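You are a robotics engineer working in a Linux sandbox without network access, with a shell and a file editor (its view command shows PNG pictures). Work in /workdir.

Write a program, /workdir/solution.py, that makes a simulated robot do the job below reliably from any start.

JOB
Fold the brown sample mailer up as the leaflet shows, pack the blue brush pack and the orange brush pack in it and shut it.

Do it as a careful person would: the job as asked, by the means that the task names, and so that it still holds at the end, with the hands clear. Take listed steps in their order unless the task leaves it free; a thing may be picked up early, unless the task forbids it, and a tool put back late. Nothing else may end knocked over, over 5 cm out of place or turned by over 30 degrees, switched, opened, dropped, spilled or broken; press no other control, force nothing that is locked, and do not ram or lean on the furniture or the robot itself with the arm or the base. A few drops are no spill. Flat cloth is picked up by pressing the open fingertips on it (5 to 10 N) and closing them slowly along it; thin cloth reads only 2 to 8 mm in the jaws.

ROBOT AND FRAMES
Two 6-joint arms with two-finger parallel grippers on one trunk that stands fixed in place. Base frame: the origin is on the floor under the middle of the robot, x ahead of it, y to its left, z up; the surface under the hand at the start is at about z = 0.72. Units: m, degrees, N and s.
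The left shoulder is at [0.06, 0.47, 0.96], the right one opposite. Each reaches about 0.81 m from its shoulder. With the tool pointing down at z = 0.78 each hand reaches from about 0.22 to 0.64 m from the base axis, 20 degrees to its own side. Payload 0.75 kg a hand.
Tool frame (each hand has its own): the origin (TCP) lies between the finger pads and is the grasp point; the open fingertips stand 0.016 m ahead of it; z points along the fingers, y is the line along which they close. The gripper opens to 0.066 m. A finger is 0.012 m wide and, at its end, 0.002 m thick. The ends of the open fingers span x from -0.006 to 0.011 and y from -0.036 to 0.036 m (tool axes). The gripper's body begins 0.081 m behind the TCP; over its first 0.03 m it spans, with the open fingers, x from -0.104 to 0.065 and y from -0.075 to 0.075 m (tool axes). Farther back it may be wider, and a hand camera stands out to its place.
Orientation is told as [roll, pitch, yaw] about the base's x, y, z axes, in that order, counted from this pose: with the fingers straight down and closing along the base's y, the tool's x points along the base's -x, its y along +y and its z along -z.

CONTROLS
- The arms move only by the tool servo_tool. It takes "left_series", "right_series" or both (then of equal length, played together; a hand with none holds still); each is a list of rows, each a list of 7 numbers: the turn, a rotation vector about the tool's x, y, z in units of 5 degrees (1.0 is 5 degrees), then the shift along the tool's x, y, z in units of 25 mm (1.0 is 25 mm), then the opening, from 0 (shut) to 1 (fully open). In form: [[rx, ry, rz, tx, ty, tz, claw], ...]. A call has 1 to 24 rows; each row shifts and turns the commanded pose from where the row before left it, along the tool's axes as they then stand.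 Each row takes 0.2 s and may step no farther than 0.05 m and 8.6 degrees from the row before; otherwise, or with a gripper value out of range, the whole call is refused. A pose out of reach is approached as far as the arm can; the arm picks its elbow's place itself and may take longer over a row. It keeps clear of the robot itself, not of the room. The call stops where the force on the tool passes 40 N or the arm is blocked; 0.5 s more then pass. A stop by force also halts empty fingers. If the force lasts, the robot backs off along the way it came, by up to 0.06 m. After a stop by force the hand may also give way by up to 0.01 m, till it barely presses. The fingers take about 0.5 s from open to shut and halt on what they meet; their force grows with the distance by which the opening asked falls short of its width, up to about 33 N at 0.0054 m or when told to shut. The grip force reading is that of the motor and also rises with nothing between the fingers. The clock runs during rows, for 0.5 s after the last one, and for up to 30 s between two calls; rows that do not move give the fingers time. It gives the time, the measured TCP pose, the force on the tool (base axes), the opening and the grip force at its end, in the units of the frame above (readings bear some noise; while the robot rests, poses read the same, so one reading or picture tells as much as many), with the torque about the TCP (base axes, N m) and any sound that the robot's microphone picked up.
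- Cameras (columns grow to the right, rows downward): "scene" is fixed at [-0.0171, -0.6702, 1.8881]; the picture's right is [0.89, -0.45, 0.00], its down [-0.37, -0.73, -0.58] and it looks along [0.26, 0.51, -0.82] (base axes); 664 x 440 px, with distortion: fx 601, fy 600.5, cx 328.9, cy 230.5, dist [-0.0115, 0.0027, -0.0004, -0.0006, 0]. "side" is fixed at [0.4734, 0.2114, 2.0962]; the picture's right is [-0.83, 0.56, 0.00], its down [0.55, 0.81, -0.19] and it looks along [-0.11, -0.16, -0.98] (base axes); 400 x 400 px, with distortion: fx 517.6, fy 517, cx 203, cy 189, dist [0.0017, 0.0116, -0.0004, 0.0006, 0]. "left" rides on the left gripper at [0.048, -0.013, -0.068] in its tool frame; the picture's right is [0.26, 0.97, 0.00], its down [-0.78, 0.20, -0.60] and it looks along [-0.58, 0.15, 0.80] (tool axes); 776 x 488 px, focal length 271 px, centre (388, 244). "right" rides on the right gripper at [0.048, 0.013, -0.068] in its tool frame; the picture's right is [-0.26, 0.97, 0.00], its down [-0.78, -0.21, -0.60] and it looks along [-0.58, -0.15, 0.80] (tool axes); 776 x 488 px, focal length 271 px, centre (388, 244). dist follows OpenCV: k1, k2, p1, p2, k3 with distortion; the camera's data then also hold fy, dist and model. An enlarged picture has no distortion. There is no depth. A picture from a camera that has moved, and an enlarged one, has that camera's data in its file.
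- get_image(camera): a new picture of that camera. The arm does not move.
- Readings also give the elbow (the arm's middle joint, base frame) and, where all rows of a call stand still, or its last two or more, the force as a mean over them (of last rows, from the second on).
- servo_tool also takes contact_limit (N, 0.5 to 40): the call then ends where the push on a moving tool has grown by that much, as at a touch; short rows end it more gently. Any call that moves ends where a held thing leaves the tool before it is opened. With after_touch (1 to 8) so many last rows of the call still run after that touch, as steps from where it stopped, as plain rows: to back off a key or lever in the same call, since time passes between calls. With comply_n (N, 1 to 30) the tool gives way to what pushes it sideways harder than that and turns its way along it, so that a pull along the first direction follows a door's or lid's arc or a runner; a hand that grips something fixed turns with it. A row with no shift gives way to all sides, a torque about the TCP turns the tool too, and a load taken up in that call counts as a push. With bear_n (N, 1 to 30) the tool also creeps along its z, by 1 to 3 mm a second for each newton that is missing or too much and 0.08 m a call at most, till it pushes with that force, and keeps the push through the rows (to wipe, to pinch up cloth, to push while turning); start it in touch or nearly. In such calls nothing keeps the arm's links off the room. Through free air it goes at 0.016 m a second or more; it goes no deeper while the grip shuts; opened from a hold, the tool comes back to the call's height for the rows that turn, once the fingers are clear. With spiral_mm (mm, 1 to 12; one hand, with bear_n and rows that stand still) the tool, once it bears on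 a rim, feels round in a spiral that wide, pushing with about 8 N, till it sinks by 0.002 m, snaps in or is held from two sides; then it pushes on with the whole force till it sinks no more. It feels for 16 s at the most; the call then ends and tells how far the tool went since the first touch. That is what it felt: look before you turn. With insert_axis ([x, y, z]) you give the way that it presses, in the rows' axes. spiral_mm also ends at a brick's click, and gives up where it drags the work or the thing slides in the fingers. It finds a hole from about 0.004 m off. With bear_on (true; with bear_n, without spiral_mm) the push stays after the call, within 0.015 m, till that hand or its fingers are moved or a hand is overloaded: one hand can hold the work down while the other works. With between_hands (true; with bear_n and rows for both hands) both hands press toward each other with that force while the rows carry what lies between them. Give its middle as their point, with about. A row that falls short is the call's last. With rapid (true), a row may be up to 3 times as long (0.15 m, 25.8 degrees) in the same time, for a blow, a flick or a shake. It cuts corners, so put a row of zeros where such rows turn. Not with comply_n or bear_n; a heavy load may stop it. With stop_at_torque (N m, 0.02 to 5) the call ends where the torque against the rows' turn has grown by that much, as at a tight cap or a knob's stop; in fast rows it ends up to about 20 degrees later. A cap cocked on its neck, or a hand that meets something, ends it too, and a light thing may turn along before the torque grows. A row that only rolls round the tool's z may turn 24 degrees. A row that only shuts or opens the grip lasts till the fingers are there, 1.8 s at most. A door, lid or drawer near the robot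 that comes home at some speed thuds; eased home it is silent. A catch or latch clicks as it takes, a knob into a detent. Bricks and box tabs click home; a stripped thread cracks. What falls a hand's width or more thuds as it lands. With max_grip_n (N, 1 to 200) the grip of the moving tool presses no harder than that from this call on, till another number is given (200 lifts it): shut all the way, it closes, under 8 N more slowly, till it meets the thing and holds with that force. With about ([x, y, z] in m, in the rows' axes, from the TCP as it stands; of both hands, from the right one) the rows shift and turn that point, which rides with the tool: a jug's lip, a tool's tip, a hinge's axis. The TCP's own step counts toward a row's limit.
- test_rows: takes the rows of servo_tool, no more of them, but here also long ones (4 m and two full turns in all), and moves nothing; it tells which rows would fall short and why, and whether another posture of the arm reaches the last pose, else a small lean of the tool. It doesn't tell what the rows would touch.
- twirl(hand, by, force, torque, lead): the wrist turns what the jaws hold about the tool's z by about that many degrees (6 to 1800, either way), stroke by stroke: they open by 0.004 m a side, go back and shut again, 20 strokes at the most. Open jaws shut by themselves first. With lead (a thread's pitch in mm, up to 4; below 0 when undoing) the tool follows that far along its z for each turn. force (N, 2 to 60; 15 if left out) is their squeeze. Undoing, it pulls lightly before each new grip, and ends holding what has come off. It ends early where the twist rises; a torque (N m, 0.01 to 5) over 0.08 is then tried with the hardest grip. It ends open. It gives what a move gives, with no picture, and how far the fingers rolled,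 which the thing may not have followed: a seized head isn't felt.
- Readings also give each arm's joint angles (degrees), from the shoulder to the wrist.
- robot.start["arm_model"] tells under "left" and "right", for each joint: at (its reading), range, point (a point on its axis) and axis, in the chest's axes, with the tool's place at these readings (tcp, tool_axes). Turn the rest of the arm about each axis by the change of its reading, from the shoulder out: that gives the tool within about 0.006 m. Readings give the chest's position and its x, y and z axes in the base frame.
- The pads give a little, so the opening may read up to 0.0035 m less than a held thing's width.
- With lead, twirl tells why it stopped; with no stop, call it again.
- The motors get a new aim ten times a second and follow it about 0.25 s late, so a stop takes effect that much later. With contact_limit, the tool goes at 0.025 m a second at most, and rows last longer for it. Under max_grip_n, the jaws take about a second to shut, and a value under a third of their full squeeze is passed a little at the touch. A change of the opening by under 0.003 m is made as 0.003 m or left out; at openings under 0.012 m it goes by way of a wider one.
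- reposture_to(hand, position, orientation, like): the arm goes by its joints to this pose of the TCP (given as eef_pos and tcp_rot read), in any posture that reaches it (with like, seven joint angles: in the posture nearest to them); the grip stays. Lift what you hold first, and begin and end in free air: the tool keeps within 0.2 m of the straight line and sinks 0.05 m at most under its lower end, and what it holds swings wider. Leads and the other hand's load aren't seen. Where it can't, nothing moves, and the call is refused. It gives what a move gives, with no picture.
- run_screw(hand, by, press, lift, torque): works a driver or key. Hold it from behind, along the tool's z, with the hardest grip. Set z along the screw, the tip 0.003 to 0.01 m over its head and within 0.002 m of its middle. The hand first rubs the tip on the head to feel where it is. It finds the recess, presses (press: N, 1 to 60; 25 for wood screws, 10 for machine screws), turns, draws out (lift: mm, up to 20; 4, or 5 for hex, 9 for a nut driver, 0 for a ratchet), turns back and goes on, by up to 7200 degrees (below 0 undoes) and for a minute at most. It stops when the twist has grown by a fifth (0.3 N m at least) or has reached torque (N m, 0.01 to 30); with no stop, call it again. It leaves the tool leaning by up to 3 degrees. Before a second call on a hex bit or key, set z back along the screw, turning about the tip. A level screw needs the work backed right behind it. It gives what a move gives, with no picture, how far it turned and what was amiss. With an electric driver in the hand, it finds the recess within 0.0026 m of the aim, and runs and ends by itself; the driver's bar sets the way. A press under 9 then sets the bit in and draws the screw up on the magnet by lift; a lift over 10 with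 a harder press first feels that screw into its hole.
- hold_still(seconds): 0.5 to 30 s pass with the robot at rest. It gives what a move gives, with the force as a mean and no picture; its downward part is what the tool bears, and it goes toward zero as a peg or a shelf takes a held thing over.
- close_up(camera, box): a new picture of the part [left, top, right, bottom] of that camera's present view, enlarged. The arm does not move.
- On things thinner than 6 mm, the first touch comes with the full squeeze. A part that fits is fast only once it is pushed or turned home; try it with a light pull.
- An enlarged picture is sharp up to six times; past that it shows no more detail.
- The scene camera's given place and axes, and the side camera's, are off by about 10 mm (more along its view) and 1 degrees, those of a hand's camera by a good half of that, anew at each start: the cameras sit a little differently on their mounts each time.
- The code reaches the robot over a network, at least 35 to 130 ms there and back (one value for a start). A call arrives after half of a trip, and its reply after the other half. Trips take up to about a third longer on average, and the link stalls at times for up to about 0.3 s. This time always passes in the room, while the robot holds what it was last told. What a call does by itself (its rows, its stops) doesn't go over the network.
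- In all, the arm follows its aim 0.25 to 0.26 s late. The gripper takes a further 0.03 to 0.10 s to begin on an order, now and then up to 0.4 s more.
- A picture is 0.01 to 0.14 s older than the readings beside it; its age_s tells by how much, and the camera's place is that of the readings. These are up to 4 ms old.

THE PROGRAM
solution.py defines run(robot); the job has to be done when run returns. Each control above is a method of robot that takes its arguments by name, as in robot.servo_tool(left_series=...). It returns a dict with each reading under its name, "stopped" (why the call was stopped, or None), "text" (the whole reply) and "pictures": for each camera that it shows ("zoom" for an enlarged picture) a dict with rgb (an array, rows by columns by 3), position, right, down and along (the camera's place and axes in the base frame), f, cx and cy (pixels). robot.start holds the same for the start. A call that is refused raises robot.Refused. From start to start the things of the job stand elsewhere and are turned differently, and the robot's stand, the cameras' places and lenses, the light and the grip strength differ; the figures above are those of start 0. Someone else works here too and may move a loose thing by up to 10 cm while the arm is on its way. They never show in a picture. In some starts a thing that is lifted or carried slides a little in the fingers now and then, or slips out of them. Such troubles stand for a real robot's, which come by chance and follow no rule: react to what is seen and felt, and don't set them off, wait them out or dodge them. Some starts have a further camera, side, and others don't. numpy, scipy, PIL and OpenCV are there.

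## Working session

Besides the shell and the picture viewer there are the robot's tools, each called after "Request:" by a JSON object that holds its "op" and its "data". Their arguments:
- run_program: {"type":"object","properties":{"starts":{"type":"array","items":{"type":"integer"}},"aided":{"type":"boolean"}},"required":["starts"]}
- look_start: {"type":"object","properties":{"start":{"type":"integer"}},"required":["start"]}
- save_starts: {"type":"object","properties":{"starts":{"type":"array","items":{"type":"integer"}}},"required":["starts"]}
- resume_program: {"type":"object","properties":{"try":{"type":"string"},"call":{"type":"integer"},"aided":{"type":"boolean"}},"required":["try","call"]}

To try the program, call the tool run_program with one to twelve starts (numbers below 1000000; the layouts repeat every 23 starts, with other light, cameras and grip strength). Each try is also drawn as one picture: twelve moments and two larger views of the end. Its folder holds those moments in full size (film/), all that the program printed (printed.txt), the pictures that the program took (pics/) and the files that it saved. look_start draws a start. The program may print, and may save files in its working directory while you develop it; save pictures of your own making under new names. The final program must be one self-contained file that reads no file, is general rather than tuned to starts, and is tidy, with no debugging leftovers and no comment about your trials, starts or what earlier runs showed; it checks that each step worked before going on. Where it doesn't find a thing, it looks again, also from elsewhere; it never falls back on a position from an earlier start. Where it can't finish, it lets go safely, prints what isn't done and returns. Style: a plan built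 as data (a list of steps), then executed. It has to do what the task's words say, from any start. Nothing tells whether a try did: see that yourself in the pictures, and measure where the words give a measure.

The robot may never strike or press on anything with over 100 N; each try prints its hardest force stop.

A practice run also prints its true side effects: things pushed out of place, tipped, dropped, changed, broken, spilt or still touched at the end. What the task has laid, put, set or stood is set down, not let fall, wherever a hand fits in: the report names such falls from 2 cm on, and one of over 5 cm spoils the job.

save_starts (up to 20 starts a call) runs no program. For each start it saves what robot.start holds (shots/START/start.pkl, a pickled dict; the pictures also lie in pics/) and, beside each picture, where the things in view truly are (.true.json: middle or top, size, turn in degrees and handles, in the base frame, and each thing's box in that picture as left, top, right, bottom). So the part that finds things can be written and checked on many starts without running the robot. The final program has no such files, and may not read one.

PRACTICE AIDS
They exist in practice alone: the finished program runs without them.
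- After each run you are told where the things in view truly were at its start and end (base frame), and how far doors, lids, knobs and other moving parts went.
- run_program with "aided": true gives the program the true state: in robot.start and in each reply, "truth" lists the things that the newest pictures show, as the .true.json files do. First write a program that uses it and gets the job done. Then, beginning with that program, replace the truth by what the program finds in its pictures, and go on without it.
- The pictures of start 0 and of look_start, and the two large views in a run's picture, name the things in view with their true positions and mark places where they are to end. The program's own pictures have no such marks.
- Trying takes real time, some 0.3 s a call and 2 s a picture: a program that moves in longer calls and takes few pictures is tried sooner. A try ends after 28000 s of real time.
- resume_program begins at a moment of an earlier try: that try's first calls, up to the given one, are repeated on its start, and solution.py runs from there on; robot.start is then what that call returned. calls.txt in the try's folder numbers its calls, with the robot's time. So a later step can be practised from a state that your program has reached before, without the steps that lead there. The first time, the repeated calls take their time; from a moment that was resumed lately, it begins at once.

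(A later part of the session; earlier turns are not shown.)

```bash
cd /workdir/dev; cat lib0.py kin.py model.py motion.py plan.py
```

```text
import numpy as np, json, pickle, cv2
from scipy.spatial.transform import Rotation as Rot
from PIL import Image
np.set_printoptions(precision=4,suppress=True,linewidth=160)
R0=np.diag([-1.,1.,-1.])
def rpy2R(r): return Rot.from_euler('xyz',r,degrees=True).as_matrix()@R0
def R2rpy(R): return Rot.from_matrix(R@R0).as_euler('xyz',degrees=True)
def rv(R): return Rot.from_matrix(R).as_rotvec()
def ex(v): return Rot.from_rotvec(v).as_matrix()
def unit(v): v=np.asarray(v,float); return v/np.linalg.norm(v)
def odd(r):
    for l in r['text'].split('\n'):
        if not l.startswith(('left_','right_','clock','chest','left joints allow','right joints allow','stops so far')) and 'of its own' not in l: print('  !',l)
class Bot:
    def __init__(s,robot):
        s.r=robot; s.last=robot.start; s.cmd={}; s.claw={}
        for h in ('left','right'):
            s.cmd[h]=s.pose(h); s.claw[h]=min(1,s.last[h+'_grip_width']/0.066)
    def pose(s,h): return np.array(s.last[h+'_eef_pos']),rpy2R(s.last[h+'_tcp_rot'])
    def rows(s,h,wps,step=0.03,ang=7):
        p,R=s.cmd[h]; c=s.claw[h]; out=[]
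        for w in wps:
            p1=p if w[0] is None else np.array(w[0],float); R1=R if w[1] is None else w[1]; c1=c if len(w)<3 or w[2] is None else w[2]
            d=rv(R.T@R1); n=int(max(1,np.ceil(np.linalg.norm(p1-p)/step),np.ceil(np.degrees(np.linalg.norm(d))/ang)))
            dp=(p1-p)/n
            for i in range(n):
                out.append(list(np.degrees(d/n)/5)+list(R.T@dp/0.025)+[c1]); R=R@ex(d/n); p=p+dp
            c=c1
        s.cmd[h]=(p,R); s.claw[h]=c
        return out
    def go(s,left=None,right=None,step=0.03,ang=7,**kw):
        ser={h:s.rows(h,w,step,ang) for h,w in (('left',left),('right',right)) if w}
        n=max(len(v) for v in ser.values())
        for h,v in ser.items(): v+= [[0]*6+[v[-1][6]]]*(n-len(v))
        for i in range(0,n,24):
            s.last=s.r.servo_tool(**{h+'_series':[[float(x) for x in r] for r in v[i:i+24]] for h,v in ser.items()},**kw)
            odd(s.last)
            if 'out of reach' in s.last['text']: raise RuntimeError('short')
            if s.last['stopped']: break
        return s.last
    def err(s,h):
        p,R=s.pose(h); pc,Rc=s.cmd[h]
        return 'err mm %s deg %s F %s'%(np.round((p-pc)*1000,1),np.round(np.degrees(rv(R@Rc.T)),1),s.last[h+'_wrist_force'])
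def proj(pic,P):
    d=np.asarray(P)-pic['position']; z=d@pic['along']
    return np.stack([pic['cx']+pic['f']*(d@pic['right'])/z,pic['cy']+pic['f']*(d@pic['down'])/z],-1)
def zoom_at(robot,cam,P,half):
    pic=robot.start['pictures'][cam]; u=proj(pic,P); h,w=pic['rgb'].shape[:2]
    r=half*pic['f']/((P-pic['position'])@pic['along']); ry=r*h/w
    cx=np.clip(u[0],r,w-r); cy=np.clip(u[1],ry,h-ry)
    return robot.close_up(camera=cam,box=[int(cx-r),int(cy-ry),int(cx+r),int(cy+ry)])
def frame(z,y):
    z=unit(z); y=unit(y-z*(np.dot(y,z))); return np.stack([np.cross(y,z),y,z],1)
UP,FORE,HAND=np.hypot(.3,.06),.3,.1997
BEND=np.degrees(np.arctan2(.06,.3))
def ik(h,p,R,flip=False):
    """joint angles (6) as read, for the wrist-down posture; None if out of reach"""
    sg=1 if h=='left' else -1
    w=np.asarray(p)-HAND*R[:,2]-[.06,.47*sg,.96]
    az=np.arctan2(w[1],w[0]); r=np.hypot(w[0],w[1]); d=np.hypot(r,w[2])
    c=(d*d-UP*UP-FORE*FORE)/(2*UP*FORE)
    if abs(c)>1: return None
    e=np.arccos(c); a=np.arctan2(r,w[2])-np.arctan2(FORE*np.sin(e),UP+FORE*np.cos(e))
    F=ex([0,0,az])@ex([0,a+e,0])   # z along the forearm
    Q=F.T@R
    q6=np.arccos(np.clip(Q[2,2],-1,1)); q5=np.arctan2(Q[1,2],Q[0,2]); q7=np.arctan2(Q[2,1],-Q[2,0])
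    if flip: q5,q6,q7=q5-np.copysign(np.pi,q5),-q6,q7-np.copysign(np.pi,q7)
    return np.array([-sg*np.degrees(az),np.degrees(a)-BEND,np.degrees(e)+BEND,-sg*np.degrees(q5),np.degrees(q6),-np.degrees(q7)*sg])
def fk(h,q,full=False):
    sg=1 if h=='left' else -1; a=np.radians(q); p=np.array([.06,.47*sg,.96]); R=np.eye(3); J=[]
    for ax,ang,off in (((0,0,-sg),a[0],(0,0,0)),((0,1,0),a[1],(.06,0,.3)),((0,1,0),a[2],(0,0,.3)),((0,0,-sg),a[3],(0,0,0)),((0,1,0),a[4],(0,0,HAND)),((0,0,-sg),a[5],(0,0,0))):
        J.append((p,R@ax)); R=R@ex(np.array(ax)*ang); p=p+R@off
    return (p,R,J) if full else (p,R)
def gravity(h,q):
    """torque of gravity about each joint"""
    p,R,J=fk(h,q,True); sh,el,wr=J[1][0],J[2][0],J[4][0]
    mass=[(0.79,sh+(el-sh)*0.68,1),(0.32,el+(wr-el)*0.35,2),(0.41,el+(wr-el)*0.84,3),(0.115,wr+R[:,2]*0.047,4),(0.6,p+R@[-0.012,0,-0.095],5)]
    return np.array([sum(m*np.cross(c-o,[0,0,-9.81])@ax for m,c,k in mass if k>=j) for j,(o,ax) in enumerate(J)])
from scipy.ndimage import map_coordinates, gaussian_filter1d
THICK=0.0027
def _mirror(half): return half+[(x,-y) for x,y in half[::-1]]
def _panels():
    """name -> (parent, hinge point, hinge axis, outline); mm, on the flat blank"""
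    P={'floor':(None,(0,0),(0,1),_mirror([(-51.5,93.3),(51.5,93.3)])),
       'front':('floor',(-51.5,0),(0,1),_mirror([(-51.5,90),(-113.9,90),(-113.9,11.5),(-108,10),(-103.5,4.5)])),
       'back':('floor',(51.5,0),(0,-1),_mirror([(51.5,90),(114.5,90)])),
       'lid':('back',(114.5,0),(0,-1),_mirror([(114.5,82),(214.1,82)])),
       'tuck':('lid',(214.1,0),(0,-1),_mirror([(214.1,78.6),(251,78.6),(259,77),(265.5,72.5),(270.3,66),(272,58)]))}
    for n,s in (('L',1),('R',-1)):
        def add(name,parent,y,pts): P[name+n]=(parent,(0,s*y),(s,0),[(a,s*b) for a,b in pts])
        ear=[(54.8,90),(54.8,134),(58.8,138),(96.5,138),(111,113),(112.6,90)]
        add('fear','front',90,[(-a,b) for a,b in ear]); add('bear','back',90,ear)
        add('wing','lid',82,[(117.5,82),(118.5,91),(122,101),(128,111),(136,119.5),(147,128.5),(160,137),(189.3,137),(209,82)])
        add('outer','floor',93.3,[(-52.9,93.3),(52.9,93.3),(52.9,156.3),(-52.9,156.3)])
        add('top','outer'+n,156.3,[(-48.8,156.3),(48.8,156.3),(48.6,163),(-48.6,163)])
        add('inner','top'+n,163,[(-48.6,163),(48.6,163),(46,224.8),(10,224.8),(8.5,227.8),(-8.5,227.8),(-10,224.8),(-46,224.8)])
    return P
PANELS=_panels(); NAMES=list(PANELS); HINGES=NAMES[1:]
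def rot(axis,a):
    x,y,z=axis; K=np.array([[0,-z,y],[z,0,-x],[-y,x,0.]]); return np.eye(3)+np.sin(a)*K+(1-np.cos(a))*K@K
def panel_frames(ang):
    """rotation and shift that take each panel's flat points (mid plane z=0) to the mailer's frame"""
    Rs,ts={},{}
    for n,(par,h,ax,_) in PANELS.items():
        if par is None: Rs[n],ts[n]=np.eye(3),np.array([0,0,THICK/2]); continue
        r=rot((*ax,0),np.radians(ang.get(n,0))); h=np.array([*h,0])/1000
        Rs[n]=Rs[par]@r; ts[n]=ts[par]+Rs[par]@(h-r@h)
    return np.array([Rs[n] for n in NAMES]),np.array([ts[n] for n in NAMES])
def _samples(step=5.):
    S=[]; masks=np.zeros((len(NAMES),420,480),np.uint8)
    for i,n in enumerate(NAMES):
        poly=np.array(PANELS[n][3],float)
        cv2.fillPoly(masks[i],[np.round((poly[:,::-1]+[240,130])*16).astype(np.int32)],1,shift=4)
        sgn=np.sign(np.sum(poly[:,0]*np.roll(poly[:,1],-1)-poly[:,1]*np.roll(poly[:,0],-1)))
        loops=[(poly,sgn)]
        if n=='floor': loops+=[(np.array([(-10.9,s*87.7-2.1),(10.9,s*87.7-2.1),(10.9,s*87.7+2.1),(-10.9,s*87.7+2.1)]),-1) for s in (1,-1)]
        for pl,sg in loops:
            for a,b in zip(pl,np.roll(pl,-1,0)):
                L=np.linalg.norm(b-a); d=(b-a)/L; k=max(1,int(round(L/step)))
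                for u in (np.arange(k)+.5)/k:
                    p=a+u*(b-a); hinge=-1
                    for j,m in enumerate(NAMES):
                        par,h,ax,o=PANELS[m]
                        if par and (m==n or par==n) and abs(d@ax)>.999 and abs((p-h)@[ax[1],ax[0]])<.2 and sg==sgn and pl is poly:
                            along=np.array(o)@ax
                            if along.min()<p@ax<along.max(): hinge=j
                    S.append((i,*p,*d,sg*d[1],-sg*d[0],hinge))
    S=np.array(S); z=np.zeros((len(S),1))
    return S[:,0].astype(int),np.hstack([S[:,1:3]/1000,z]),np.hstack([S[:,3:5],z]),np.hstack([S[:,5:7],z]),S[:,7].astype(int),masks
S_PANEL,S_POINT,S_DIR,S_OUT,S_HINGE,MASKS=_samples()
def hidden(P,eye,Rs,ts,own,slack=0.002):
    """which points are hidden from the eye by a panel"""
    out=np.zeros(len(P),bool); far=np.linalg.norm(P-eye,axis=1)
    for i in range(len(NAMES)):
        e=(eye-ts[i])@Rs[i]; q=(P-ts[i])@Rs[i]
        with np.errstate(all='ignore'): u=e[2]/(e[2]-q[:,2])
        ok=(u>0)&((1-u)*far>slack)&(own!=i)
        h=np.round((e+np.where(ok,u,0)[:,None]*(q-e))[:,:2]*1000+[130,240]).astype(int)
        ok&=(h>=0).all(1)&(h<[420,480]).all(1)
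        out[ok]|=MASKS[i,h[ok,0],h[ok,1]]>0
    return out
def brownness(rgb):
    g=cv2.GaussianBlur(rgb.astype(np.float32),(0,0),0.7)
    return g
import re
SAG=np.array([0,0.2,0.13,0.3,0.3,0]); PLAY=np.array([0.19,0.45,0.1,0.22,0.27,0.22]); PLAY_LOAD=np.array([0,0.1,0.1,0,0,0])
KP=np.array([2.7,4.8,4.5,1.5,2.8,0.5])
MOUNT={'left':(np.array([0.0475,-0.0126,-0.0687]),ex([-0.5440,-0.4179,1.2643])),'right':(np.array([0.0475,0.0126,-0.0674]),ex([-0.4483,-0.5819,1.7593]))}
LOW,HIGH=np.array([-170,-100,25,-171,-101,-171]),np.array([170,67,170,170,123,171])
HANDS=('left','right'); SIDE={'left':1,'right':-1}; OTHER={'left':'right','right':'left'}; TABLE=0.72
class Short(Exception):
    """a move or a check fell short"""
class NoWay(Short):
    """a hand cannot reach its work where the mailer lies"""
def load(h,q,F):
    p,R,J=fk(h,q,True); p=p+R[:,2]*0.016
    return np.array([np.cross(ax,p-o)@F for o,ax in J])
def attitude(body,mount):
    z=-unit(body); x=-unit(mount-z*np.dot(mount,z)); return np.stack([x,np.cross(z,x),z],1)
class Arm:
    def __init__(s,h): s.h=h; s.cal=np.zeros(12); s.side=np.zeros(6); s.offset=np.array([0,0.15,-0.1,0,0,0]); s.bear=np.zeros(3); s.shots=[]; s.cast=None
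    def read(s,r):
        h=s.h; s.rp,s.rR=np.array(r[h+'_eef_pos']),rpy2R(r[h+'_tcp_rot']); told=np.delete(r[h+'_joint angles'],2); s.q=ik(h,s.rp,s.rR,told[4]<0)
        if abs(told[4])<6 or s.q is None or abs(s.q-told).max()>3: s.q=told
        s.width=r[h+'_grip_width']*1000; s.force=np.array(r[h+'_wrist_force']); s.grip=r[h+'_gripper_force']
    @property
    def pose(s): return fk(s.h,s.q+s.cal[:6])
    def camera(s,q=None):
        p,R=fk(s.h,(s.q if q is None else q)+s.cal[:6]); return R@ex(s.cal[6:9])@MOUNT[s.h][1],p+R@(MOUNT[s.h][0]+s.cal[9:12])
    def joints(s,p,R,near):
        """the joint angles for a pose that lie nearest to others"""
        Q=[q-s.cal[:6] for q in (ik(s.h,p,R,flip) for flip in (False,True)) if q is not None]
        if not Q: raise Short('out of reach for the %s arm'%s.h)
        q=min(Q,key=lambda q:np.abs(q-near).sum())
        if (q<LOW-[3,3,7,3,3,3]).any() or (q>HIGH+2).any(): raise Short('the %s arm is at a joint limit'%s.h)
        return q
    def between(s,start,end,u):
        """joint angles on the straight way between two poses; a nearly straight wrist turns evenly instead"""
        (p,R,_,q),(p1,R1,_,q1)=start,end; even=q+(q1-q)*u; p=p+(p1-p)*u
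        if q[4]*q1[4]>0 and min(abs(q[4]),abs(q1[4]))>15 and abs(q1-q)[3]<60: return s.joints(p,R@ex(rv(R.T@R1)*u),even)
        for _ in range(2):
            at,_,J=fk(s.h,even+s.cal[:6],True); even[:3]+=np.degrees(np.linalg.lstsq(np.array([np.cross(ax,at-o) for o,ax in J[:3]]).T,p-at,rcond=0.05)[0])
        return even
    def order(s,q):
        g=gravity(s.h,q); return q-SAG*g-s.offset+(PLAY+PLAY_LOAD*abs(g))*s.side+load(s.h,q,s.bear)/KP
class Rig:
    def __init__(s,robot):
        s.r=robot; s.heard=''; s.holder=None; s.load=None; s.seen=None; s.target=None; s.astray=False; s.shut=False; s.attempt=0; s.latched=set(); s.packs={}; s.arm={h:Arm(h) for h in HANDS}; s.take(robot.start)
        for a in s.arm.values(): a.claw=min(66,a.width); a.goal=a.pose; a.qg=a.q.copy(); a.cmd=(a.rp,a.rR); a.qc=a.q.copy()
    def take(s,r):
        s.last=r; s.heard+=''.join(re.findall('heard.*',r['text']))
        for a in s.arm.values(): a.read(r)
        s.upd(r)
    def swing(s,h,q,depth=0):
        """go straight to these joint angles"""
        a=s.arm[h]; a.side=np.clip(a.side+(q-a.q)/0.5,-1,1); a.bear=np.zeros(3)
        try: s.aim(h,a.order(q))
        except s.r.Refused as why:
            s.note('   refused %s'%why)
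            if depth>1: raise Short(str(why))
            s.swing(h,(a.q+q)/2,depth+1); s.swing(h,q,depth+1)
        a.goal=fk(h,q+a.cal[:6]); a.qg=q
    def aim(s,h,q):
        a=s.arm[h]; p,R=fk(h,q); s.take(s.r.reposture_to(hand=h,position=p.tolist(),orientation=R2rpy(R).tolist(),like=[*q[:2],0,*q[2:]])); a.cmd=p,R; a.qc=q
    def send(s,orders,rest=2,resume=True,**kw):
        """orders: hand -> list of (joint order, opening), all of one length"""
        hands=list(orders); steps=list(zip(*orders.values())); steps+=steps[-1:]*rest
        while steps:
            ser={h:[] for h in hands}; owner=[]; cmd={h:s.arm[h].cmd for h in hands}
            for i,step in enumerate(steps):
                ends={h:fk(h,q) for h,(q,_) in zip(hands,step)}
                n=int(1+max(max(np.linalg.norm(p-cmd[h][0])/0.046,np.linalg.norm(rv(cmd[h][1].T@R))/0.143) for h,(p,R) in ends.items()))
                if len(owner)+n>24: break
                for h,(q,c) in zip(hands,step):
                    (p,R),(p1,R1)=cmd[h],ends[h]; turn=rv(R.T@R1)/n
                    for k in range(n):
                        ser[h].append(np.round([*np.degrees(turn)/5,*R.T@(p1-p)/n/0.025,np.clip(c/66,0,1)],7).tolist()); R=R@ex(turn)
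                cmd=ends; owner+=[i]*n
            before={h:(a.rp,a.rR) for h,a in s.arm.items() if h not in hands}
            s.take(s.r.servo_tool(**{h+'_series':v for h,v in ser.items()},**kw)); why=s.last['stopped']; done=owner[-1]
            if why:
                row=re.search(r'row (\d+)',why); done=owner[min(int(row[1]),len(owner))-1] if row else done
            for h,(q,c) in zip(hands,steps[done]): a=s.arm[h]; a.cmd=cmd[h]; a.claw=c; a.qc=q
            if why and 'held thing left' in why:
                steps=steps[done:]*resume
                for h,pose in before.items(): a=s.arm[h]; a.cmd=pose; s.send({h:[(a.qc,a.claw)]},rest=0)
                for h in hands: s.aim(h,s.arm[h].qc)
            elif why or 'out of reach' in s.last['text']: raise Short(why or 'out of reach')
            else: steps=steps[done+1:]
    def move(s,h,way,step=0.01,ang=4,free=False,other=None,**options):
        """go straight through waypoints (position, axes, opening and perhaps joint angles); the other hand may go along"""
        paths={h:way,**({OTHER[h]:other} if other else {})}; tracks={h:[] for h in paths}; at={h:(*s.arm[h].goal,s.arm[h].claw,s.arm[h].qg) for h in paths}
        for points in zip(*paths.values()):
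            to={h:(*w[:3],s.arm[h].joints(*w[:2],w[3] if len(w)>3 else at[h][3])) for h,w in zip(paths,points)}
            n=int(1+max(max(np.linalg.norm(p1-p)/step,np.degrees(np.linalg.norm(rv(R.T@R1)))/ang,abs(c1-c)/2000/step,abs(q1-q).max()/10) for (p,R,c,q),(p1,R1,c1,q1) in zip(at.values(),to.values())))
            for h in paths:
                tracks[h]+=[(s.arm[h].between(at[h],to[h],u),at[h][2]+(to[h][2]-at[h][2])*u) for u in np.arange(1,n+1)/n]
            at=to
        orders={h:[] for h in paths}
        for h in paths:
            a=s.arm[h]; was=a.qg if a.bear.any() else a.q; a.goal=at[h][:2]; a.qg=at[h][3]
            for q,c in tracks[h]:
                a.side=np.clip(a.side+(q-was)/0.1,-1,1); was=q; orders[h].append((a.order(q),c))
        s.send(orders,**options)
        if free: a.offset+=0.3*np.clip(a.q-a.qg,-0.4,0.4)*(abs(a.side)>0.99)
    def here(s,h,shift=(0,0,0),back=0,width=None):
        """a waypoint beside the present one: shifted (mm, mailer axes) and drawn back along the fingers"""
        a=s.arm[h]; p,R=a.goal; return p+(s.M@shift-R[:,2]*back)/1000,R,a.claw if width is None else width
    def settle(s,h,within=0.001):
        """correct what the hand lacks of its goal in free air"""
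        for _ in range(4):
            if np.linalg.norm(s.arm[h].pose[0]-s.arm[h].goal[0])>within: s.move(h,[s.here(h)],free=True)
    def bear(s,h,force):
        """from the next move on, bear down with about this force"""
        s.arm[h].bear=-force*UPWARD
    def press(s,h,force,tries=5):
        """lean on what the fingertips meet, with about this force (base axes)"""
        a=s.arm[h]; a.bear=np.array(force,float)
        for _ in range(tries):
            was=a.pose[0]; a.side=np.clip(load(h,a.q,a.bear)/0.4,-1,1); s.send({h:[(a.order(a.q),a.claw)]}); a.goal=a.pose; a.qg=a.q.copy()
            if (a.pose[0]-was)@unit(force)<0.0006: break
    def finger(s,h,way):
        """where the tip of the finger on that side is (mm, mailer frame)"""
        a=s.arm[h]; p,R=a.pose; return (p+R@[0.004,np.sign(R[:,1]@s.M@way)*a.width/2000,0.016]-s.c)@s.M*1000
    def jaws(s,h,width,force=200): a=s.arm[h]; s.send({h:[(a.qc,width)]},max_grip_n=force)
    def wait(s,t): s.take(s.r.hold_still(seconds=t))
    def tip(s,P,body,mount,width=0,finger=None):
        R=s.M@attitude(body,np.array(mount,float)); side=0 if finger is None else np.sign(R[:,1]@s.M@finger)
        return s.c+(s.M@P-R@[4,side*width/2,16])/1000,R,width
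    def on(s,panel,angles,P,body,mount,width=0,finger=None):
        Rs,ts=panel_frames(angles); R,t=Rs[NAMES.index(panel)],ts[NAMES.index(panel)]
        return s.tip(R@P+t*1000,R@body,R@mount,width,None if finger is None else R@finger)
sin=lambda a:np.sin(np.radians(a)); cos=lambda a:np.cos(np.radians(a))
UPWARD=np.array([0,0,1.])
from scipy.ndimage import distance_transform_edt
from scipy.spatial import cKDTree
OUTSIDE=np.array([distance_transform_edt(m==0) for m in MASKS],np.float32)
def edges(*spans,step=14):
    G=np.stack(np.meshgrid(*[np.linspace(a,b,max(2,int((b-a)/step)+1)) for a,b in spans],indexing='ij'),-1); k=np.zeros(G.shape[:3],int)
    k[[0,-1]]+=1; k[:,[0,-1]]+=1; k[:,:,[0,-1]]+=1; return G[k>=2]
def hand_points(h,width=0):
    y=-13*SIDE[h]; P=[edges((-30,30),(-76,76),(-100,-70)),edges((-104,-30),(-24,24),(-135,-81)),edges((30,66),(y-14,y+14),(-95,-72)),edges((-30,30),(-40,40),(-280,-130),step=30)]
    for t in np.arange(78,21,-8):
        x0,x1,y=[np.interp(t,[0,20,56,66],v) for v in ((-1,-9,-24,-28),(9,16,30,34),(2,10.6,26,26))]; P.insert(0,[(x,s*(y+width/2),16-t) for x in (x0,4,x1) for s in (1,-1)])
    return np.vstack(P)
def clearance(P,angles,pushed=(),nearest=24,spare=5):
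    """how far sets of points (mm, mailer frame) keep from the raised panels, and how deep they reach through the pushed one"""
    Rs,ts=panel_frames(angles); d=P[...,2].copy(); through=np.zeros(len(P))
    for n,R,t,out in zip(NAMES,Rs,ts*1000,OUTSIDE):
        if R[2,2]>0.99 and t[2]<8 and n not in pushed: continue
        q=(P-t)@R; u=q[...,:2]+[130,240]; c=np.clip(u,0,[419,479]); beside=out[c[...,0].astype(int),c[...,1].astype(int)]+np.abs(u-c).sum(-1)
        if n in pushed: through=np.maximum(through,np.where((beside<2)&(q[...,2]<12),q[...,2]+2,0).max(1))
        else:
            d=np.minimum(d,np.hypot(beside,q[...,2])+np.where(np.arange(P.shape[1])<nearest,spare,0))
            depth=np.where(beside<1,q[...,2],0)[:,nearest:]; through=np.maximum(through,np.minimum(depth.max(1),-depth.min(1)))
    return d.min(-1),np.maximum(through,0)
def heights(b,P):
    """how high points (mm, mailer frame) lie above the table, or above the packs on the tray"""
    q=(P@b.M.T/1000+b.c-[*b.tray[:2],0])@ex([0,0,b.tray[2]])
    return P[...,2]-24*(abs(q[...,:2])<[0.09,0.1]).all(-1)
def edge_gap(p,R,angles):
    """how far the cut edges keep from the body of hands at these poses (mm, mailer frame)"""
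    Rs,ts=panel_frames(angles); E=(np.einsum('nij,nj->ni',Rs[S_PANEL],S_POINT)+ts[S_PANEL])[S_HINGE<0][::2]*1000; q=(E[E[:,2]>12]-p[:,None])@R
    return np.min([np.linalg.norm(np.maximum(abs(q-middle)-half,0),axis=-1).min(1,initial=99) for middle,half in (((0,0,-85),(30,76,15)),((48,0,-84),(18,27,12)),((-67,0,-108),(37,24,27)),((0,0,-190),(30,40,90)))],axis=0)
def ikv(h,p,R,flip):
    sg=SIDE[h]; w=p-HAND*R[:,:,2]-[.06,.47*sg,.96]
    az=np.arctan2(w[:,1],w[:,0]); r=np.hypot(w[:,0],w[:,1]); c=(r*r+w[:,2]**2-UP*UP-FORE*FORE)/(2*UP*FORE); e=np.arccos(np.clip(c,-1,1)); a=np.arctan2(r,w[:,2])-np.arctan2(FORE*np.sin(e),UP+FORE*np.cos(e))
    Q=Rot.from_euler('ZY',np.stack([az,a+e],1)).as_matrix().transpose(0,2,1)@R
    q6=np.arccos(np.clip(Q[:,2,2],-1,1)); q5=np.arctan2(Q[:,1,2],Q[:,0,2]); q7=np.arctan2(Q[:,2,1],-Q[:,2,0])
    if flip: q5,q6,q7=q5-np.copysign(np.pi,q5),-q6,q7-np.copysign(np.pi,q7)
    return np.degrees(np.stack([-sg*az,a,e,-sg*q5,q6,-q7*sg],1))+[0,-BEND,BEND,0,0,0]
BODY=np.array([(x,y,-70) for x in (-30,30) for y in (-76,76)]+[(-104,y,-85) for y in (-24,24)]+[(66,y,-72) for y in (-27,27)]+[(x,y,-130) for x in (-35,35) for y in (-40,40)])/1000
def room(b,h,p,R):
    """joint angles for poses, in both postures of the wrist, and how many degrees they have to spare"""
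    q=np.vstack([ikv(h,p,R,flip) for flip in (False,True)])-b.arm[h].cal[:6]; p,R=fkv(h,q)[:2]; B=p[:,None]+BODY@R.transpose(0,2,1)
    return q,np.minimum.reduce([(q-LOW).min(1),(HIGH-q).min(1),600*np.maximum(B[...,0]-0.179,B[...,2]-0.855).min(1)])
def room_near(b,h,p,R,near):
    """the same, in whichever posture lies nearer to given joint angles"""
    q,spare=room(b,h,p,R); own=np.arange(len(q)); other=np.roll(own,len(p)); k=np.where(np.abs(q-near).sum(1)<np.abs(q[other]-near).sum(1),own,other)
    return q[k],spare[k]
def tilted(t,az): return ex(np.radians(t)*np.array([-sin(az),cos(az),0]))
ATTITUDES=np.array([tilted(t,az)@attitude(UPWARD,np.array([cos(r),sin(r),0])) for t in range(0,66,8) for az in np.linspace(0,360,int(30*sin(t))+1,endpoint=False) for r in range(0,360,20)])
def steer(b,h,stations,keep=600,rigid=False,holding=False,turn=50):
    """for each station (poses, opening, angles, pushed panel, dislike) pick the pose that keeps the hand clear and the joints free"""
    p,R=b.arm[OTHER[h]].goal; other=cKDTree(((p-b.c)*1000+hand_points(OTHER[h],b.arm[OTHER[h]].claw)@R.T)@b.M); trail=[]
    for p,R,width,angles,pushed,dislike in stations:
        q,spare=room(b,h,p,R)
        if len(trail) in (0,len(stations)-1) and not holding: spare=np.min([spare]+[room_near(b,h,p+UPWARD*up-R[:,:,2]*0.033,R,q)[1] for up in (0,0.07)],axis=0)
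        q,spare,i=q[spare>0],spare[spare>0],np.nonzero(spare>0)[0]%len(p)
        if not len(i): raise NoWay('no way for the %s hand'%h)
        each,k=np.unique(i,return_inverse=True); at,axes=(p[each]-b.c)@b.M*1000,b.M.T@R[each]; P=at[:,None]+hand_points(h,width)@axes.transpose(0,2,1)
        angles={**b.ang,**angles}; gap,through=clearance(P,angles,pushed); apart=other.query(P[:,::3],distance_upper_bound=60)[0].min(1)
        for sway in angles.get('sway',(0,)): gap=np.minimum(gap,edge_gap(at,axes,{**angles,'back':angles['back']+sway}))
        cost=(np.maximum(14-gap,0)/3)**2+(through/2)**2+(np.maximum(14-heights(b,P[:,24:]).min(1),0)/1.2)**2+(np.maximum(30-apart,0)/4)**2
        cost=cost[k]+(np.maximum(12-spare,0)/4)**2+(dislike+np.zeros(len(p)))[i]
        if trail:
            links=total[:,None]+(((last[:,None]-q[None]).astype(np.float32)/20)**2).sum(-1)+1e3*(faced.reshape(-1,9)@R[i].reshape(-1,9).T<1+2*cos(turn)-1e-3)+1e4*(rigid*(trail[-1][0][:,None]!=i)|(abs(last[:,None,3]-q[:,3])>turn+70))
            came=links.argmin(0); cost=cost+links.min(0)
        else: came=i*0; cost=cost+(((b.arm[h].qg-q)/(3 if holding else 150))**2).sum(-1)
        best=np.argsort(cost)[:keep]; total,last,faced=cost[best],q[best],R[i[best]]; trail.append((i[best],came[best],last))
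    if total[0]>1e4: raise NoWay('no way for the %s hand'%h)
    j=0; way=[]
    for (i,came,q),st in zip(trail[::-1],stations[::-1]): way.insert(0,(st[0][i[j]],st[1][i[j]],st[2],q[j])); j=came[j]
    b.steered(h,stations,way,total[0])
    return way
def poke(b,P,angles,pushed,dislike=0):
    """a station for the shut fingertips at P, in any attitude"""
    R=b.M@ATTITUDES; return b.c+(b.M@P-R@[4,0,16])/1000,R,0,angles,pushed,dislike
def point(panel,angles,P):
    Rs,ts=panel_frames(angles); i=NAMES.index(panel); return Rs[i]@P+ts[i]*1000
def leaned(b,P,body,across,width,angles,pushed=(),most=40,dislike=0,scale=25,pivot=0,step=8):
    """a station for the finger on the side 'across' at P; the hand may lean about the line along which it closes"""
    across=unit(across); leans=np.arange(-most,most+1,step); side=np.cross(body,across); turns=[ex(across*np.radians(t)) for t in leans]
    ws=[b.tip(P-pivot*side*(side@turn@body),turn@body,turn@side*m,width,across) for turn in turns for m in (1,-1)]
    return np.array([w[0] for w in ws]),np.array([w[1] for w in ws]),width,angles,pushed,np.repeat((leans/scale)**2,2)+dislike
def carried(b,station,route):
    """the stations that one becomes as the mailer follows a route"""
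    p,R=station[:2]
    return [(c+(p-b.c)@b.M@M.T,M@b.M.T@R,0,dict.fromkeys(HINGES,0),(),0) for M,c in map(turned,route)]
```

```bash
cd /workdir/dev; sed -n 1,250p steps.py
```

```text
HOME={'left':np.array([5,-15,105.]),'right':np.array([30,-5,95.])}
def home(b,*hands):
    """take hands up and aside"""
    for h in hands:
        if abs(b.arm[h].qg[:3]-HOME[h]).max()>3: travel(b,h,np.r_[HOME[h],b.arm[h].qg[3:]])
def hover(b,h,goal,rise,back=0):
    """travel to a pose above a waypoint and behind it (mm)"""
    p,R,width,q=goal; travel(b,h,b.arm[h].joints(p-R[:,2]*back/1000+UPWARD*rise/1000,R,q),width)
def approach(b,h,goal,rise,back=0):
    """come down to a waypoint, once a mailer that no hand holds is seen to be in its place"""
    hover(b,h,goal,rise,back); p,R,width,_=goal
    if not b.holder: glance(b,h)
    b.move(h,[(p-R[:,2]*back/1000,R,width)]*(back>0)+[goal],step=0.02,free=True)
def leave(b,h,rise,back=0):
    """draw a hand back along its fingers, then up (mm)"""
    b.bear(h,0); b.move(h,[b.here(h,back=back)]*(back>0)+[b.here(h,(0,0,rise),back)],step=0.02)
def shut_jaws(way):
    """the same waypoints with the jaws told to shut"""
    return [(p,R,0,*q) for p,R,_,*q in way]
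def outline(angles,below=0.035):
    """the cut edges near the table (m, mailer frame)"""
    Rs,ts=panel_frames(angles); P=np.einsum('nij,nj->ni',Rs[S_PANEL],S_POINT)+ts[S_PANEL]
    return P[(S_HINGE<0)&(P[:,2]<below),:2]
def pose_of(b): return np.array([*b.c[:2],rv(b.M)[2]])
def set_pose(b,pose): b.M,b.c=turned(pose)
def tray_gap(b,P):
    """how far sets of points keep from the tray"""
    q=(P-b.tray[:2])@ex([0,0,b.tray[2]])[:2,:2]
    return np.linalg.norm(np.maximum(abs(q)-[0.085,0.095],0),axis=-1).min(-1)
def leeway(b,h,stations,places):
    """for each place of the mailer, the degrees that the joints have to spare in the pose that serves best at all stations"""
    M=ex(places[:,2:]*UPWARD); c=np.c_[places[:,:2],np.full(len(places),TABLE)]
    def spare(p,R):
        p=c[:,None]+(p-b.c)@b.M@M.transpose(0,2,1)
        return room(b,h,p.reshape(-1,3),(M[:,None]@b.M.T@R).reshape(-1,3,3))[1].reshape(2,len(places),-1)
    return np.min([spare(*station[:2]) for station in stations],axis=0).max((0,2))
def find_place(b,P,best,scale,needs,apart=0.016):
    """a route for an outline to a clear place near the best one, at which the hands reach what they need"""
    start=pose_of(b); gap=min(apart-0.001,tray_gap(b,placed(P,start))-0.002)
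    grid=np.stack(np.meshgrid(np.arange(0.3,0.45,0.005),np.arange(0,0.36,0.01),np.arange(-39,19,3)),-1).reshape(-1,3); cost=(((grid-best)/scale)**2).sum(1); grid=grid*[1,1,RAD]
    spread=lambda P:grid[:,None,:2]+P@ex(grid[:,2:]*UPWARD)[:,:2,:2].transpose(0,2,1); Q=spread(P); x=Q[...,0]; floor=spread(np.array(PANELS['floor'][3])/1000)
    clear=np.nonzero((x.min(1)>0.178)&(x.max(1)<b.span[1]+0.003)&(floor[...,0].min(1)>b.span[0]-0.015)&(tray_gap(b,Q)>apart)&(tray_gap(b,(Q+grid[:,None,:2])/2)>0))[0]
    if not len(clear): raise Short('no place for the mailer')
    near=clear[np.argsort(cost[clear])[:2000]]; spare=np.array([leeway(b,h,stations,grid[near]) for h,stations in needs])
    k=(cost[near]+((np.maximum(11-spare,0)/2)**2+40*(spare<2)).sum(0)).argmin(); goal=grid[near[k]]; b.note('   place %s spare %s'%((goal*[1,1,57.3]).round(3),spare[:,k].round()))
    for y in np.arange(goal[1],0.4,0.01):
        via=np.array([goal[0],y,goal[2]])
        if all(tray_gap(b,placed(P,start+(via-start)*u))>gap for u in np.linspace(0,1,15)): break
    return [p+(q-p)*u for p,q in ((start,via),(via,goal)) for u in np.arange(1,7)/6 if np.abs(q-p).max()>1e-3]
def carry(b,h,route,force=2):
    """slide the held mailer along a route"""
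    home(b,OTHER[h]); p,R=b.arm[h].goal; p,R=(p-b.c)@b.M,b.M.T@R; b.target=route[-1] if route else pose_of(b); b.bear(h,force)
    if route: b.move(h,[(c+M@p,M@R,0) for M,c in map(turned,route)],step=0.015,ang=3)
    set_pose(b,b.target); b.note('carried to %s'%(pose_of(b)*[1,1,57.3]).round(3),h)
def arrived(b):
    """whether the mailer was seen where it was carried to"""
    return b.target is not None and (abs(pose_of(b)-b.target)<np.array([0.02,0.025,8*RAD])*(1+0.3*b.attempt)).all()
def note_room(b):
    """take the strip of table that the flat blank spans as the room to work in; the leaflet stands behind it"""
    x=placed(outline({}),pose_of(b))[:,0]; b.span=x.min(),x.max()+0.008; b.leaflet=x.max()+0.015,b.c[1]
def find_blank(b):
    """look over the table with either hand till the flat mailer is seen"""
    seen=[]; middle=b.c
    for h,aside in (('left',0),('right',-0.1),('left',0.15),('right',-0.3)):
        seen.append(gaze(b,h,patch(middle+[0,aside,0],(0.18,0.26)),(0.4,0.46,0.52),seen)); view=seen[-1]
        pose,match,share=locate(view,view.brown,OUTLINES,TABLE,middle+[0,aside,0],0.22,np.arange(-60,61,3)*RAD,0.006); b.note('   blank %s %.2f %.2f'%((pose*[1,1,57.3]).round(3),match,share))
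        if match>0.7 and share>0.4: set_pose(b,pose); return note_room(b)
        home(b,h)
    raise Short('the flat mailer is not to be seen')
def survey(b):
    """find the flat mailer and the tray, and calibrate both arms on the mailer"""
    b.ang=dict.fromkeys(HINGES,0); b.seen=None; b.tray=np.array([0.47,-0.2,0]); b.leaflet=0.52,0.2; set_pose(b,(0.38,0.2,0))
    for h,a in b.arm.items(): a.cal=np.zeros(12); a.shots=[]; a.cast=None; b.swing(h,np.r_[HOME[h],0,90,45]); b.jaws(h,66)
    find_blank(b)
    for h in HANDS: gather(b,h,7); note_room(b); home(b,h)
    locate_tray(b); home(b,'right'); gather(b,'left',1); note_room(b); b.compare()
    if shots_apart(b)>6+2*b.attempt: raise Short('the pictures of the mailer disagree')
    b.seen=state_of(b)
def astride(b,hinge,out,r,roll,width,z=0,most=8):
    """a station with one fingertip at a hinge and the hand rolled away from the panel"""
    hinge,out=np.array([*hinge,0.]),np.array([*out,0.])
    return leaned(b,hinge+out*r+UPWARD*(2.7+2*sin(max(roll,0))+z),UPWARD*cos(roll)-out*sin(roll),-out*cos(roll)-UPWARD*sin(roll),width,dict.fromkeys(('front','fearL','fearR'),0),most=most,scale=8)
def unbite(b,h):
    """slip the jaws off a panel that they have squeezed up"""
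    a=b.arm[h]; a.goal=a.pose; a.qg=a.q.copy(); a.claw=max(0,a.width-2); b.bear(h,0)
    b.move(h,[b.here(h,(0,0,2)),b.here(h,(0,0,5)),b.here(h,(0,0,9),0,min(66,a.claw+9)),b.here(h,(0,0,14),8,66),b.here(h,(0,0,18),22,66)]); b.note('let go',h)
def lever(b,h,hinge,out,length,top=48,most=8):
    """stand one fingertip behind a flat panel's hinge, squeeze its free edge with the other and roll the hand"""
    r=-2.5; wide=length+4-r; lean=-np.degrees(2.5/wide); at=lambda *v:astride(b,hinge,out,r,*v,most=most)
    way=steer(b,h,[at(lean,wide,5),at(lean,wide,-0.5)]+[at(a,length-r-1) for a in np.linspace(0,top,5)[1:]],rigid=True)
    approach(b,h,way[0],60); b.settle(h); b.move(h,way[1:2],step=0.002)
    b.press(h,(0,0,-20),1); b.note('pressed',h); b.jaws(h,0,18); b.note('bite',h)
    b.move(h,shut_jaws(way[2:]),step=0.004,ang=2,resume=False); b.note('rolled',h); b.wait(2); unbite(b,h)
def creasing(b,hinge):
    """the stations at which one finger, the other standing on the floor, folds the pinched front wall far over"""
    return [astride(b,hinge,(-1,0),*v) for v in ((-2,0,3),(-2,0,50),(-4,0,56,6),(-19,0,66,6),(-19,0,66),(-19,0,40),(-19,10,26),(-19,26,21),(-19,44,11))]
def crimp(b,h,hinge,route):
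    """close the jaws astride the lifted front wall till it stands pinched between them; while it is low, lever it higher first"""
    a=b.arm[h]; out=(-1,0); wide=min(66,62.4*cos(b.ang['front'])+10); at=lambda *v:astride(b,hinge,out,-2,*v)
    later=carried(b,at(0,0),route[2::3])+[s for station in creasing(b,hinge)[2::3] for s in carried(b,station,route[-1:])]
    way=steer(b,h,[at(0,wide,z) for z in (35,5)]+[at(roll,wide) for roll in range(0,45,11)]+later,rigid=True)
    approach(b,h,way[0],40); b.move(h,way[1:2],free=True); b.settle(h); b.move(h,way[2:3],step=0.002); b.press(h,(0,0,-8),1); b.note('pressed',h)
    def opened(w,width): p,R=w[:2]; return p-R[:,1]*np.sign(R[:,1]@b.M@[*out,0])*(wide-width)/2000,R,width
    if b.ang['front']<34:
        span=wide-11; b.move(h,[opened(way[2],span-3)],step=0.004,resume=False,max_grip_n=14); b.note('bite',h); span=a.width
        b.move(h,[(*opened(w,span)[:2],span-4) for w in way[3:7]],step=0.004,ang=2,resume=False); b.note('rolled',h); b.wait(2)
        b.move(h,[opened(w,wide) for w in way[6:1:-1]],step=0.006,resume=False); b.note('back',h)
    for w in way[2:7]:
        was=np.inf
        while a.width<was-2.5:
            was=a.width; b.move(h,[opened(w,max(0,was-7))],step=0.004,ang=3,resume=False,max_grip_n=20); b.note('crimp',h)
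            if a.width<6: b.jaws(h,0,30); b.move(h,[opened(way[2],0)]); return True
    b.wait(2); unbite(b,h); return False
def nudge(b,h,far):
    """push the flat blank away from the robot by its thumb notch"""
    at=lambda X,z:leaned(b,np.array([X,0,z]),np.array([sin(24),0,cos(24)]),np.array([0,1.,0]),0,{},most=8)
    way=steer(b,h,[at(-115,8),at(-115,1),at(-109+far,1)],rigid=True)
    approach(b,h,way[0],60); b.settle(h,0.002); b.move(h,way[1:2],step=0.003); b.press(h,(0,0,-3),1); b.note('down',h)
    b.move(h,[b.here(h,(6+far,0,0))],step=0.004); b.note('nudged',h); b.move(h,[b.here(h,(-3,0,4))]); leave(b,h,60); b.c=b.c+b.M[:,0]*far/1000; look(b,h)
def front_wall(b,h):
    """lever the front wall off the table, pinch it upright, slide the blank clear by it and crease it"""
    hinge=-51.5,-42 if pose_of(b)[2]>0 else 42; notch=(-51.5,0),(-1,0)
    for _ in range(3):
        lack=max(0.185-(p[:,None]+BODY@R.transpose(0,2,1))[...,0].min(1).max() for p,R,*_ in (astride(b,*notch,-2.5,-2.5,60),astride(b,hinge,(-1,0),-2,0,66)))
        if lack>0: nudge(b,h,min(1000*lack+4,18))
    b.span=b.span[0],max(b.span[1],placed(outline({}),pose_of(b))[:,0].max()); route=lambda:find_place(b,outline({'front':85}),(0.345,0.18,-3),(0.02,0.03,4),[(h,[astride(b,hinge,(-1,0),-2,0,60,most=0)])])
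    for _ in range(6):
        if b.ang['front']<14: lever(b,h,*notch,53.5,most=16)
        elif crimp(b,h,hinge,route()): break
        leave(b,h,50); b.ang['front']=max(b.ang['front'],24); look(b,h,'front')
    else: raise Short('the front wall does not come up')
    b.note('pinched',h,az=90,el=10); carry(b,h,route(),1); b.bear(h,6); b.c=b.c+b.M[:,0]*(b.finger(h,(1,0,0))[0]+50.2)/1000
    way=steer(b,h,creasing(b,hinge),holding=True)
    b.move(h,way[:2]); b.bear(h,0); b.move(h,way[2:5],step=0.006); b.press(h,(0,0,-10),1)
    b.move(h,way[5:],step=0.006,ang=3,max_grip_n=28); b.note('over',h,az=90,el=10); b.wait(4)
    b.move(h,way[:4:-1]); b.note('off',h); leave(b,h,110); b.ang['front']=80; look(b,h,'front',views=2)
def pin(b,h):
    """pin the blank to the table by its right flap"""
    approach(b,h,(*b.tip((20,-203,9),(0.2,-0.55,0.8),(0,1,0)),np.array([50,40,90,0,60,0])),90); b.settle(h,0.002)
    b.move(h,[b.here(h,(0,0,-4))],step=0.003); b.press(h,(0,0,-12))
def lift_ear(b,h):
    """lever a back ear off the table, as a handle for the back wall"""
    lever(b,h,(80,90),(0,1),48,44); leave(b,h,100); b.ang['bearL']=24; look(b,h,'bearL')
def flipped(h,w):
    """a waypoint with the joint angles of the flipped wrist"""
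    q=ik(h,*w[:2],True)
    if q is None: raise Short('out of reach for the %s arm'%h)
    return *w,q
def raise_back(b,h):
    """take the lifted ear and swing the back wall up by it"""
    out=(1,0,0); fork=lambda a,d,z,up,w=66:b.on('bearL',{'bearL':a},(97,90+d,z),(sin(15),cos(15)*cos(up),cos(15)*sin(up)),out,w,(0,0,-1))
    approach(b,h,flipped(h,fork(15,68,-9,28)),90); b.settle(h); b.note('before',h)
    b.move(h,[fork(18,36,-6,26),fork(32,34,-3,14),fork(46,30,-1.5,0),fork(46,16,-1.5,0),fork(46,16,-1.5,0,14)],step=0.006)
    b.jaws(h,0,28); b.note('ear gripped',h); b.bear(h,2)
    roll=lambda th:b.on('bearL',{'back':th,'bearL':np.interp(th,[0,45,85],[46,33,0])},(97,106,0),(sin(15),cos(15),0),out)
    if b.arm[h].width>1.2: b.move(h,[roll(th) for th in np.linspace(0,104,15)[1:]]); b.note('roll',h); b.wait(2); b.move(h,[roll(th) for th in (90,80,70,60)]); b.ang.update(back=52,bearL=12)
    b.bear(h,0); b.jaws(h,40); b.note('rest',h); leave(b,h,60,40); look(b,h,'back','bearL')
def press_back(b,h):
    """take the back wall by its edge and press it far over, so that it springs back to upright"""
    out=(1,0,0); under=(0,0,-1); deep=lambda th,y=81,w=0:b.on('back',{'back':th},(109,y,0),(sin(25),cos(25),0),out,w); start=b.ang['back']
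    approach(b,h,flipped(h,deep(start,150,44)),40); b.move(h,[deep(start,81,44)]); b.jaws(h,0,28); b.note('wall gripped',h)
    if not 1<b.arm[h].width<7: raise Short('the back wall is not in the jaws')
    b.bear(h,2); b.move(h,[deep(th) for th in np.linspace(start,120,9)[1:]]); b.note('roll',h,az=90,el=30)
    def push(th,r,u):
        lag=u*(th-112); n=np.array([-sin(lag),0,-cos(lag)]); along=np.array([cos(lag),0,-sin(lag)])
        return b.on('back',{'back':th},(51.5+r,81,-1.35),along*sin(25+5*u)+np.array([0,cos(25),0])+n*0.15*u,along,3+u*47,under)
    b.move(h,[push(122,56,0.5),push(124,54,1)],step=0.003); b.note('open',h,az=90,el=5)
    b.move(h,[push(130,52,1),push(136,50.5,1),push(141,50,1)],step=0.004); b.note('push',h)
    b.press(h,b.M@[-4,0,-20]); b.note('pressed',h,az=90,el=5); b.wait(5); b.bear(h,0)
    back=lambda th:b.on('back',{'back':th},(98,81,-1.35),(sin(25),cos(25),-0.1),out,50,under)
    b.arm[h].claw=55; b.move(h,[(*w[:2],55) for w in (push(126,48,1),back(112),back(100),back(88),back(75))]); b.note('off',h)
    leave(b,h,90,80); b.ang.update(back=82,bearL=0,bearR=-4); look(b,h,'back','lid','front',views=2)
def front_grip(b,h,width=0,shift=0):
    """a station for holding the upright front wall near its end"""
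    s=SIDE[h]; leans=[(t,m) for t in range(4,37,8) for m in (s,-s)]
    ways=[b.tip(point('front',{'front':88},(-95.5-0.45*max(t-20,0),s*(56-0.25*max(t-20,0)),-shift)),(-cos(t)*cos(88),s*sin(t),cos(t)*sin(88)),(0,m,0),width) for t,m in leans]
    return np.array([w[0] for w in ways]),np.array([w[1] for w in ways]),width,{'front':0},(),np.array([((t-20)/10)**2+4*(m!=s) for t,m in leans])
def borne(station):
    """the station that the arm is sent to when it bears down at another"""
    return station[0]-UPWARD*0.012,station[1],0,dict.fromkeys(HINGES,0),(),0
def tipped(b,p,R):
    """what poses become when the mailer is tipped up about its back edge"""
    edge=b.c+b.M@[0.0515,0,0]; turn=ex(b.M[:,1]*18*RAD)
    return edge+(p-edge)@turn.T,turn@R
def front_need(b,h,tipping=False):
    """what a hand has to reach to hold the front wall, and perhaps to tip the mailer up by it"""
    grip=front_grip(b,h); p,R=grip[:2]
    return h,[(p-R[:,:,2]*0.033,R),borne(grip)]+[tipped(b,p,R)]*tipping
def tips_next(b,h):
    """whether a hand that takes the front wall will have to tip the mailer, for the other to raise a flat side wall"""
    return b.ang[chain(OTHER[h])[0]]<32 and b.ang['fearL']>75
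def take_front(b,h):
    """hold the mailer by its front wall, clear of where it and the lid's flaps will go"""
    grip=front_grip(b,h); out=62*cos(b.ang['front'])
    later=[(*grip[:3],{'front':0,'lid':6,'tuck':112 if b.ang['tuck']<50 else 70},(),0)]*(len(b.latched)==2)+[(*tipped(b,*grip[:2]),*borne(grip)[2:])]*int(tips_next(b,h))
    way=steer(b,h,[front_grip(b,h,np.clip(2*out+18,30,66),max(0,out-25)),grip,borne(grip)]+later,rigid=True)
    approach(b,h,way[0],60,30); b.jaws(h,0); b.note('front gripped',h)
    if not 1<b.arm[h].width<7: raise Short('the front wall is not in the jaws')
    b.bear(h,2); b.move(h,way[1:2]); b.ang['front']=88
def lid_grip(b,h,back,Y,width):
    """a station for holding the lid by its side, just above the back wall"""
    A={'back':back,'lid':0}; station=beside(b,h,'lid',A,point('lid',A,(130,SIDE[h]*Y,0)),width,None,range(1,42,8),15)
    return (*station[:3],{'back':0,'lid':0,'sway':(back,)},(),station[5])
def take_lid(b,h):
    """hold the mailer by its upright lid, clear of where it may be carried"""
    start=b.ang['back']+b.ang['lid']; held=89 if b.latched else 80; grip=lid_grip(b,h,held,60,0)
    way=steer(b,h,[lid_grip(b,h,start,150,44),lid_grip(b,h,start,60,44),grip]+carried(b,grip,ear_place(b)[2::3]),rigid=True)
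    approach(b,h,way[0],40); b.move(h,way[1:2],step=0.015); b.jaws(h,0); b.note('lid gripped',h)
    if not 1<b.arm[h].width<7: raise Short('the lid is not in the jaws')
    b.bear(h,2); b.move(h,way[2:3]); b.ang['back']=held-b.ang['lid']
def take_side(b,h):
    """hold the mailer by a finished side wall, leaning away from the lid"""
    s=SIDE[h]; body=np.array([-sin(26),0,cos(26)]); at=lambda width,back=0:leaned(b,np.array([-14,s*(90+width/2),46])+body*back,body,np.array([0,s,0]),width,dict.fromkeys(chain(h)+[k+'ear'+h[0].upper() for k in 'fb'],0),most=20,step=4)
    way=steer(b,h,[at(30,45),at(30),borne(at(10)),at(10)],rigid=True)
    approach(b,h,way[0],30,20); b.move(h,way[1:2]); b.jaws(h,0,20); b.note('side gripped',h,az=200)
    if not 5<b.arm[h].width<17: raise Short('the side wall is not in the jaws')
def bear_down(b,h):
    """press the held mailer on the table"""
    b.bear(h,10); b.move(h,[b.here(h)])
Hold=namedtuple('Hold','hand take back')
HOLDS={'pin':Hold('right',pin,0),'side':Hold('right',take_side,65),**{h+' lid':Hold(h,take_lid,95) for h in HANDS},**{h+' front':Hold(h,take_front,40) for h in HANDS}}
def let_go(b):
    """end the hold on the mailer"""
    h,take,back=HOLDS[b.holder]; b.bear(h,0)
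    if back: b.move(h,[b.here(h,width=30)])
    leave(b,h,85,back)
    if take is take_front and not b.latched: b.ang['front']=84
    home(b,h); b.holder=None
def hold_by(b,holder):
    """change over to this way of holding the mailer: pinned flat, by a wall or the lid, or not at all"""
    if b.holder and (b.holder!=holder or holder!='pin' and b.arm[HOLDS[holder].hand].width<0.8): let_go(b)
    if b.holder==holder: return
    h,take,_=HOLDS[holder]; home(b,OTHER[h])
    if take is not pin: look(b,h,'back' if take is take_lid else 'front')
    take(b,h); b.holder=holder
    if take is not pin: bear_down(b,h); look(b,OTHER[h],'back')
def ear_needs(b,e):
    """what the right hand has to reach to turn its front (-1) or back (1) ear"""
    R=b.M@np.array([tilted(t,az)@attitude(UPWARD,np.array([cos(r),sin(r),0])) for t in (40,60) for az in (-80,-110) for r in range(0,360,90)])
    return [('right',[(b.c+(b.M@P-R@[4,0,16])/1000,R)]) for P in ((e*84,-158,48),(e*37,-56,28))]
def ear_place(b):
    """a route to where the right hand can turn its back ear and hold the mailer for the left ears"""
    return find_place(b,outline(b.ang),(0.355,0.12,-3),(0.03,0.03,8),[*ear_needs(b,1),front_need(b,'right'),('right',[lid_grip(b,'right',80,60,0)])])
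def flap_place(b):
    """a route to where the right hand can turn its front ear and get under its side flap"""
    flap=[flap_finger(b,'right',-1,P,up,66) for P,up in (((-24,-255,13),45),((6,-100,76),26),((6,-260,85),34))]
    return find_place(b,outline(b.ang),(0.355,0.12,0),(0.03,0.03,6),[*ear_needs(b,-1),front_need(b,'left',True),('right',flap)])
def wall_place(b):
    """a route to where the right hand reaches its side wall well, once that is raised"""
    P=np.vstack([outline(b.ang,0.008),block(np.linspace(-0.05,0.05,11),(-0.096,),(0,))[:,:2]])
```

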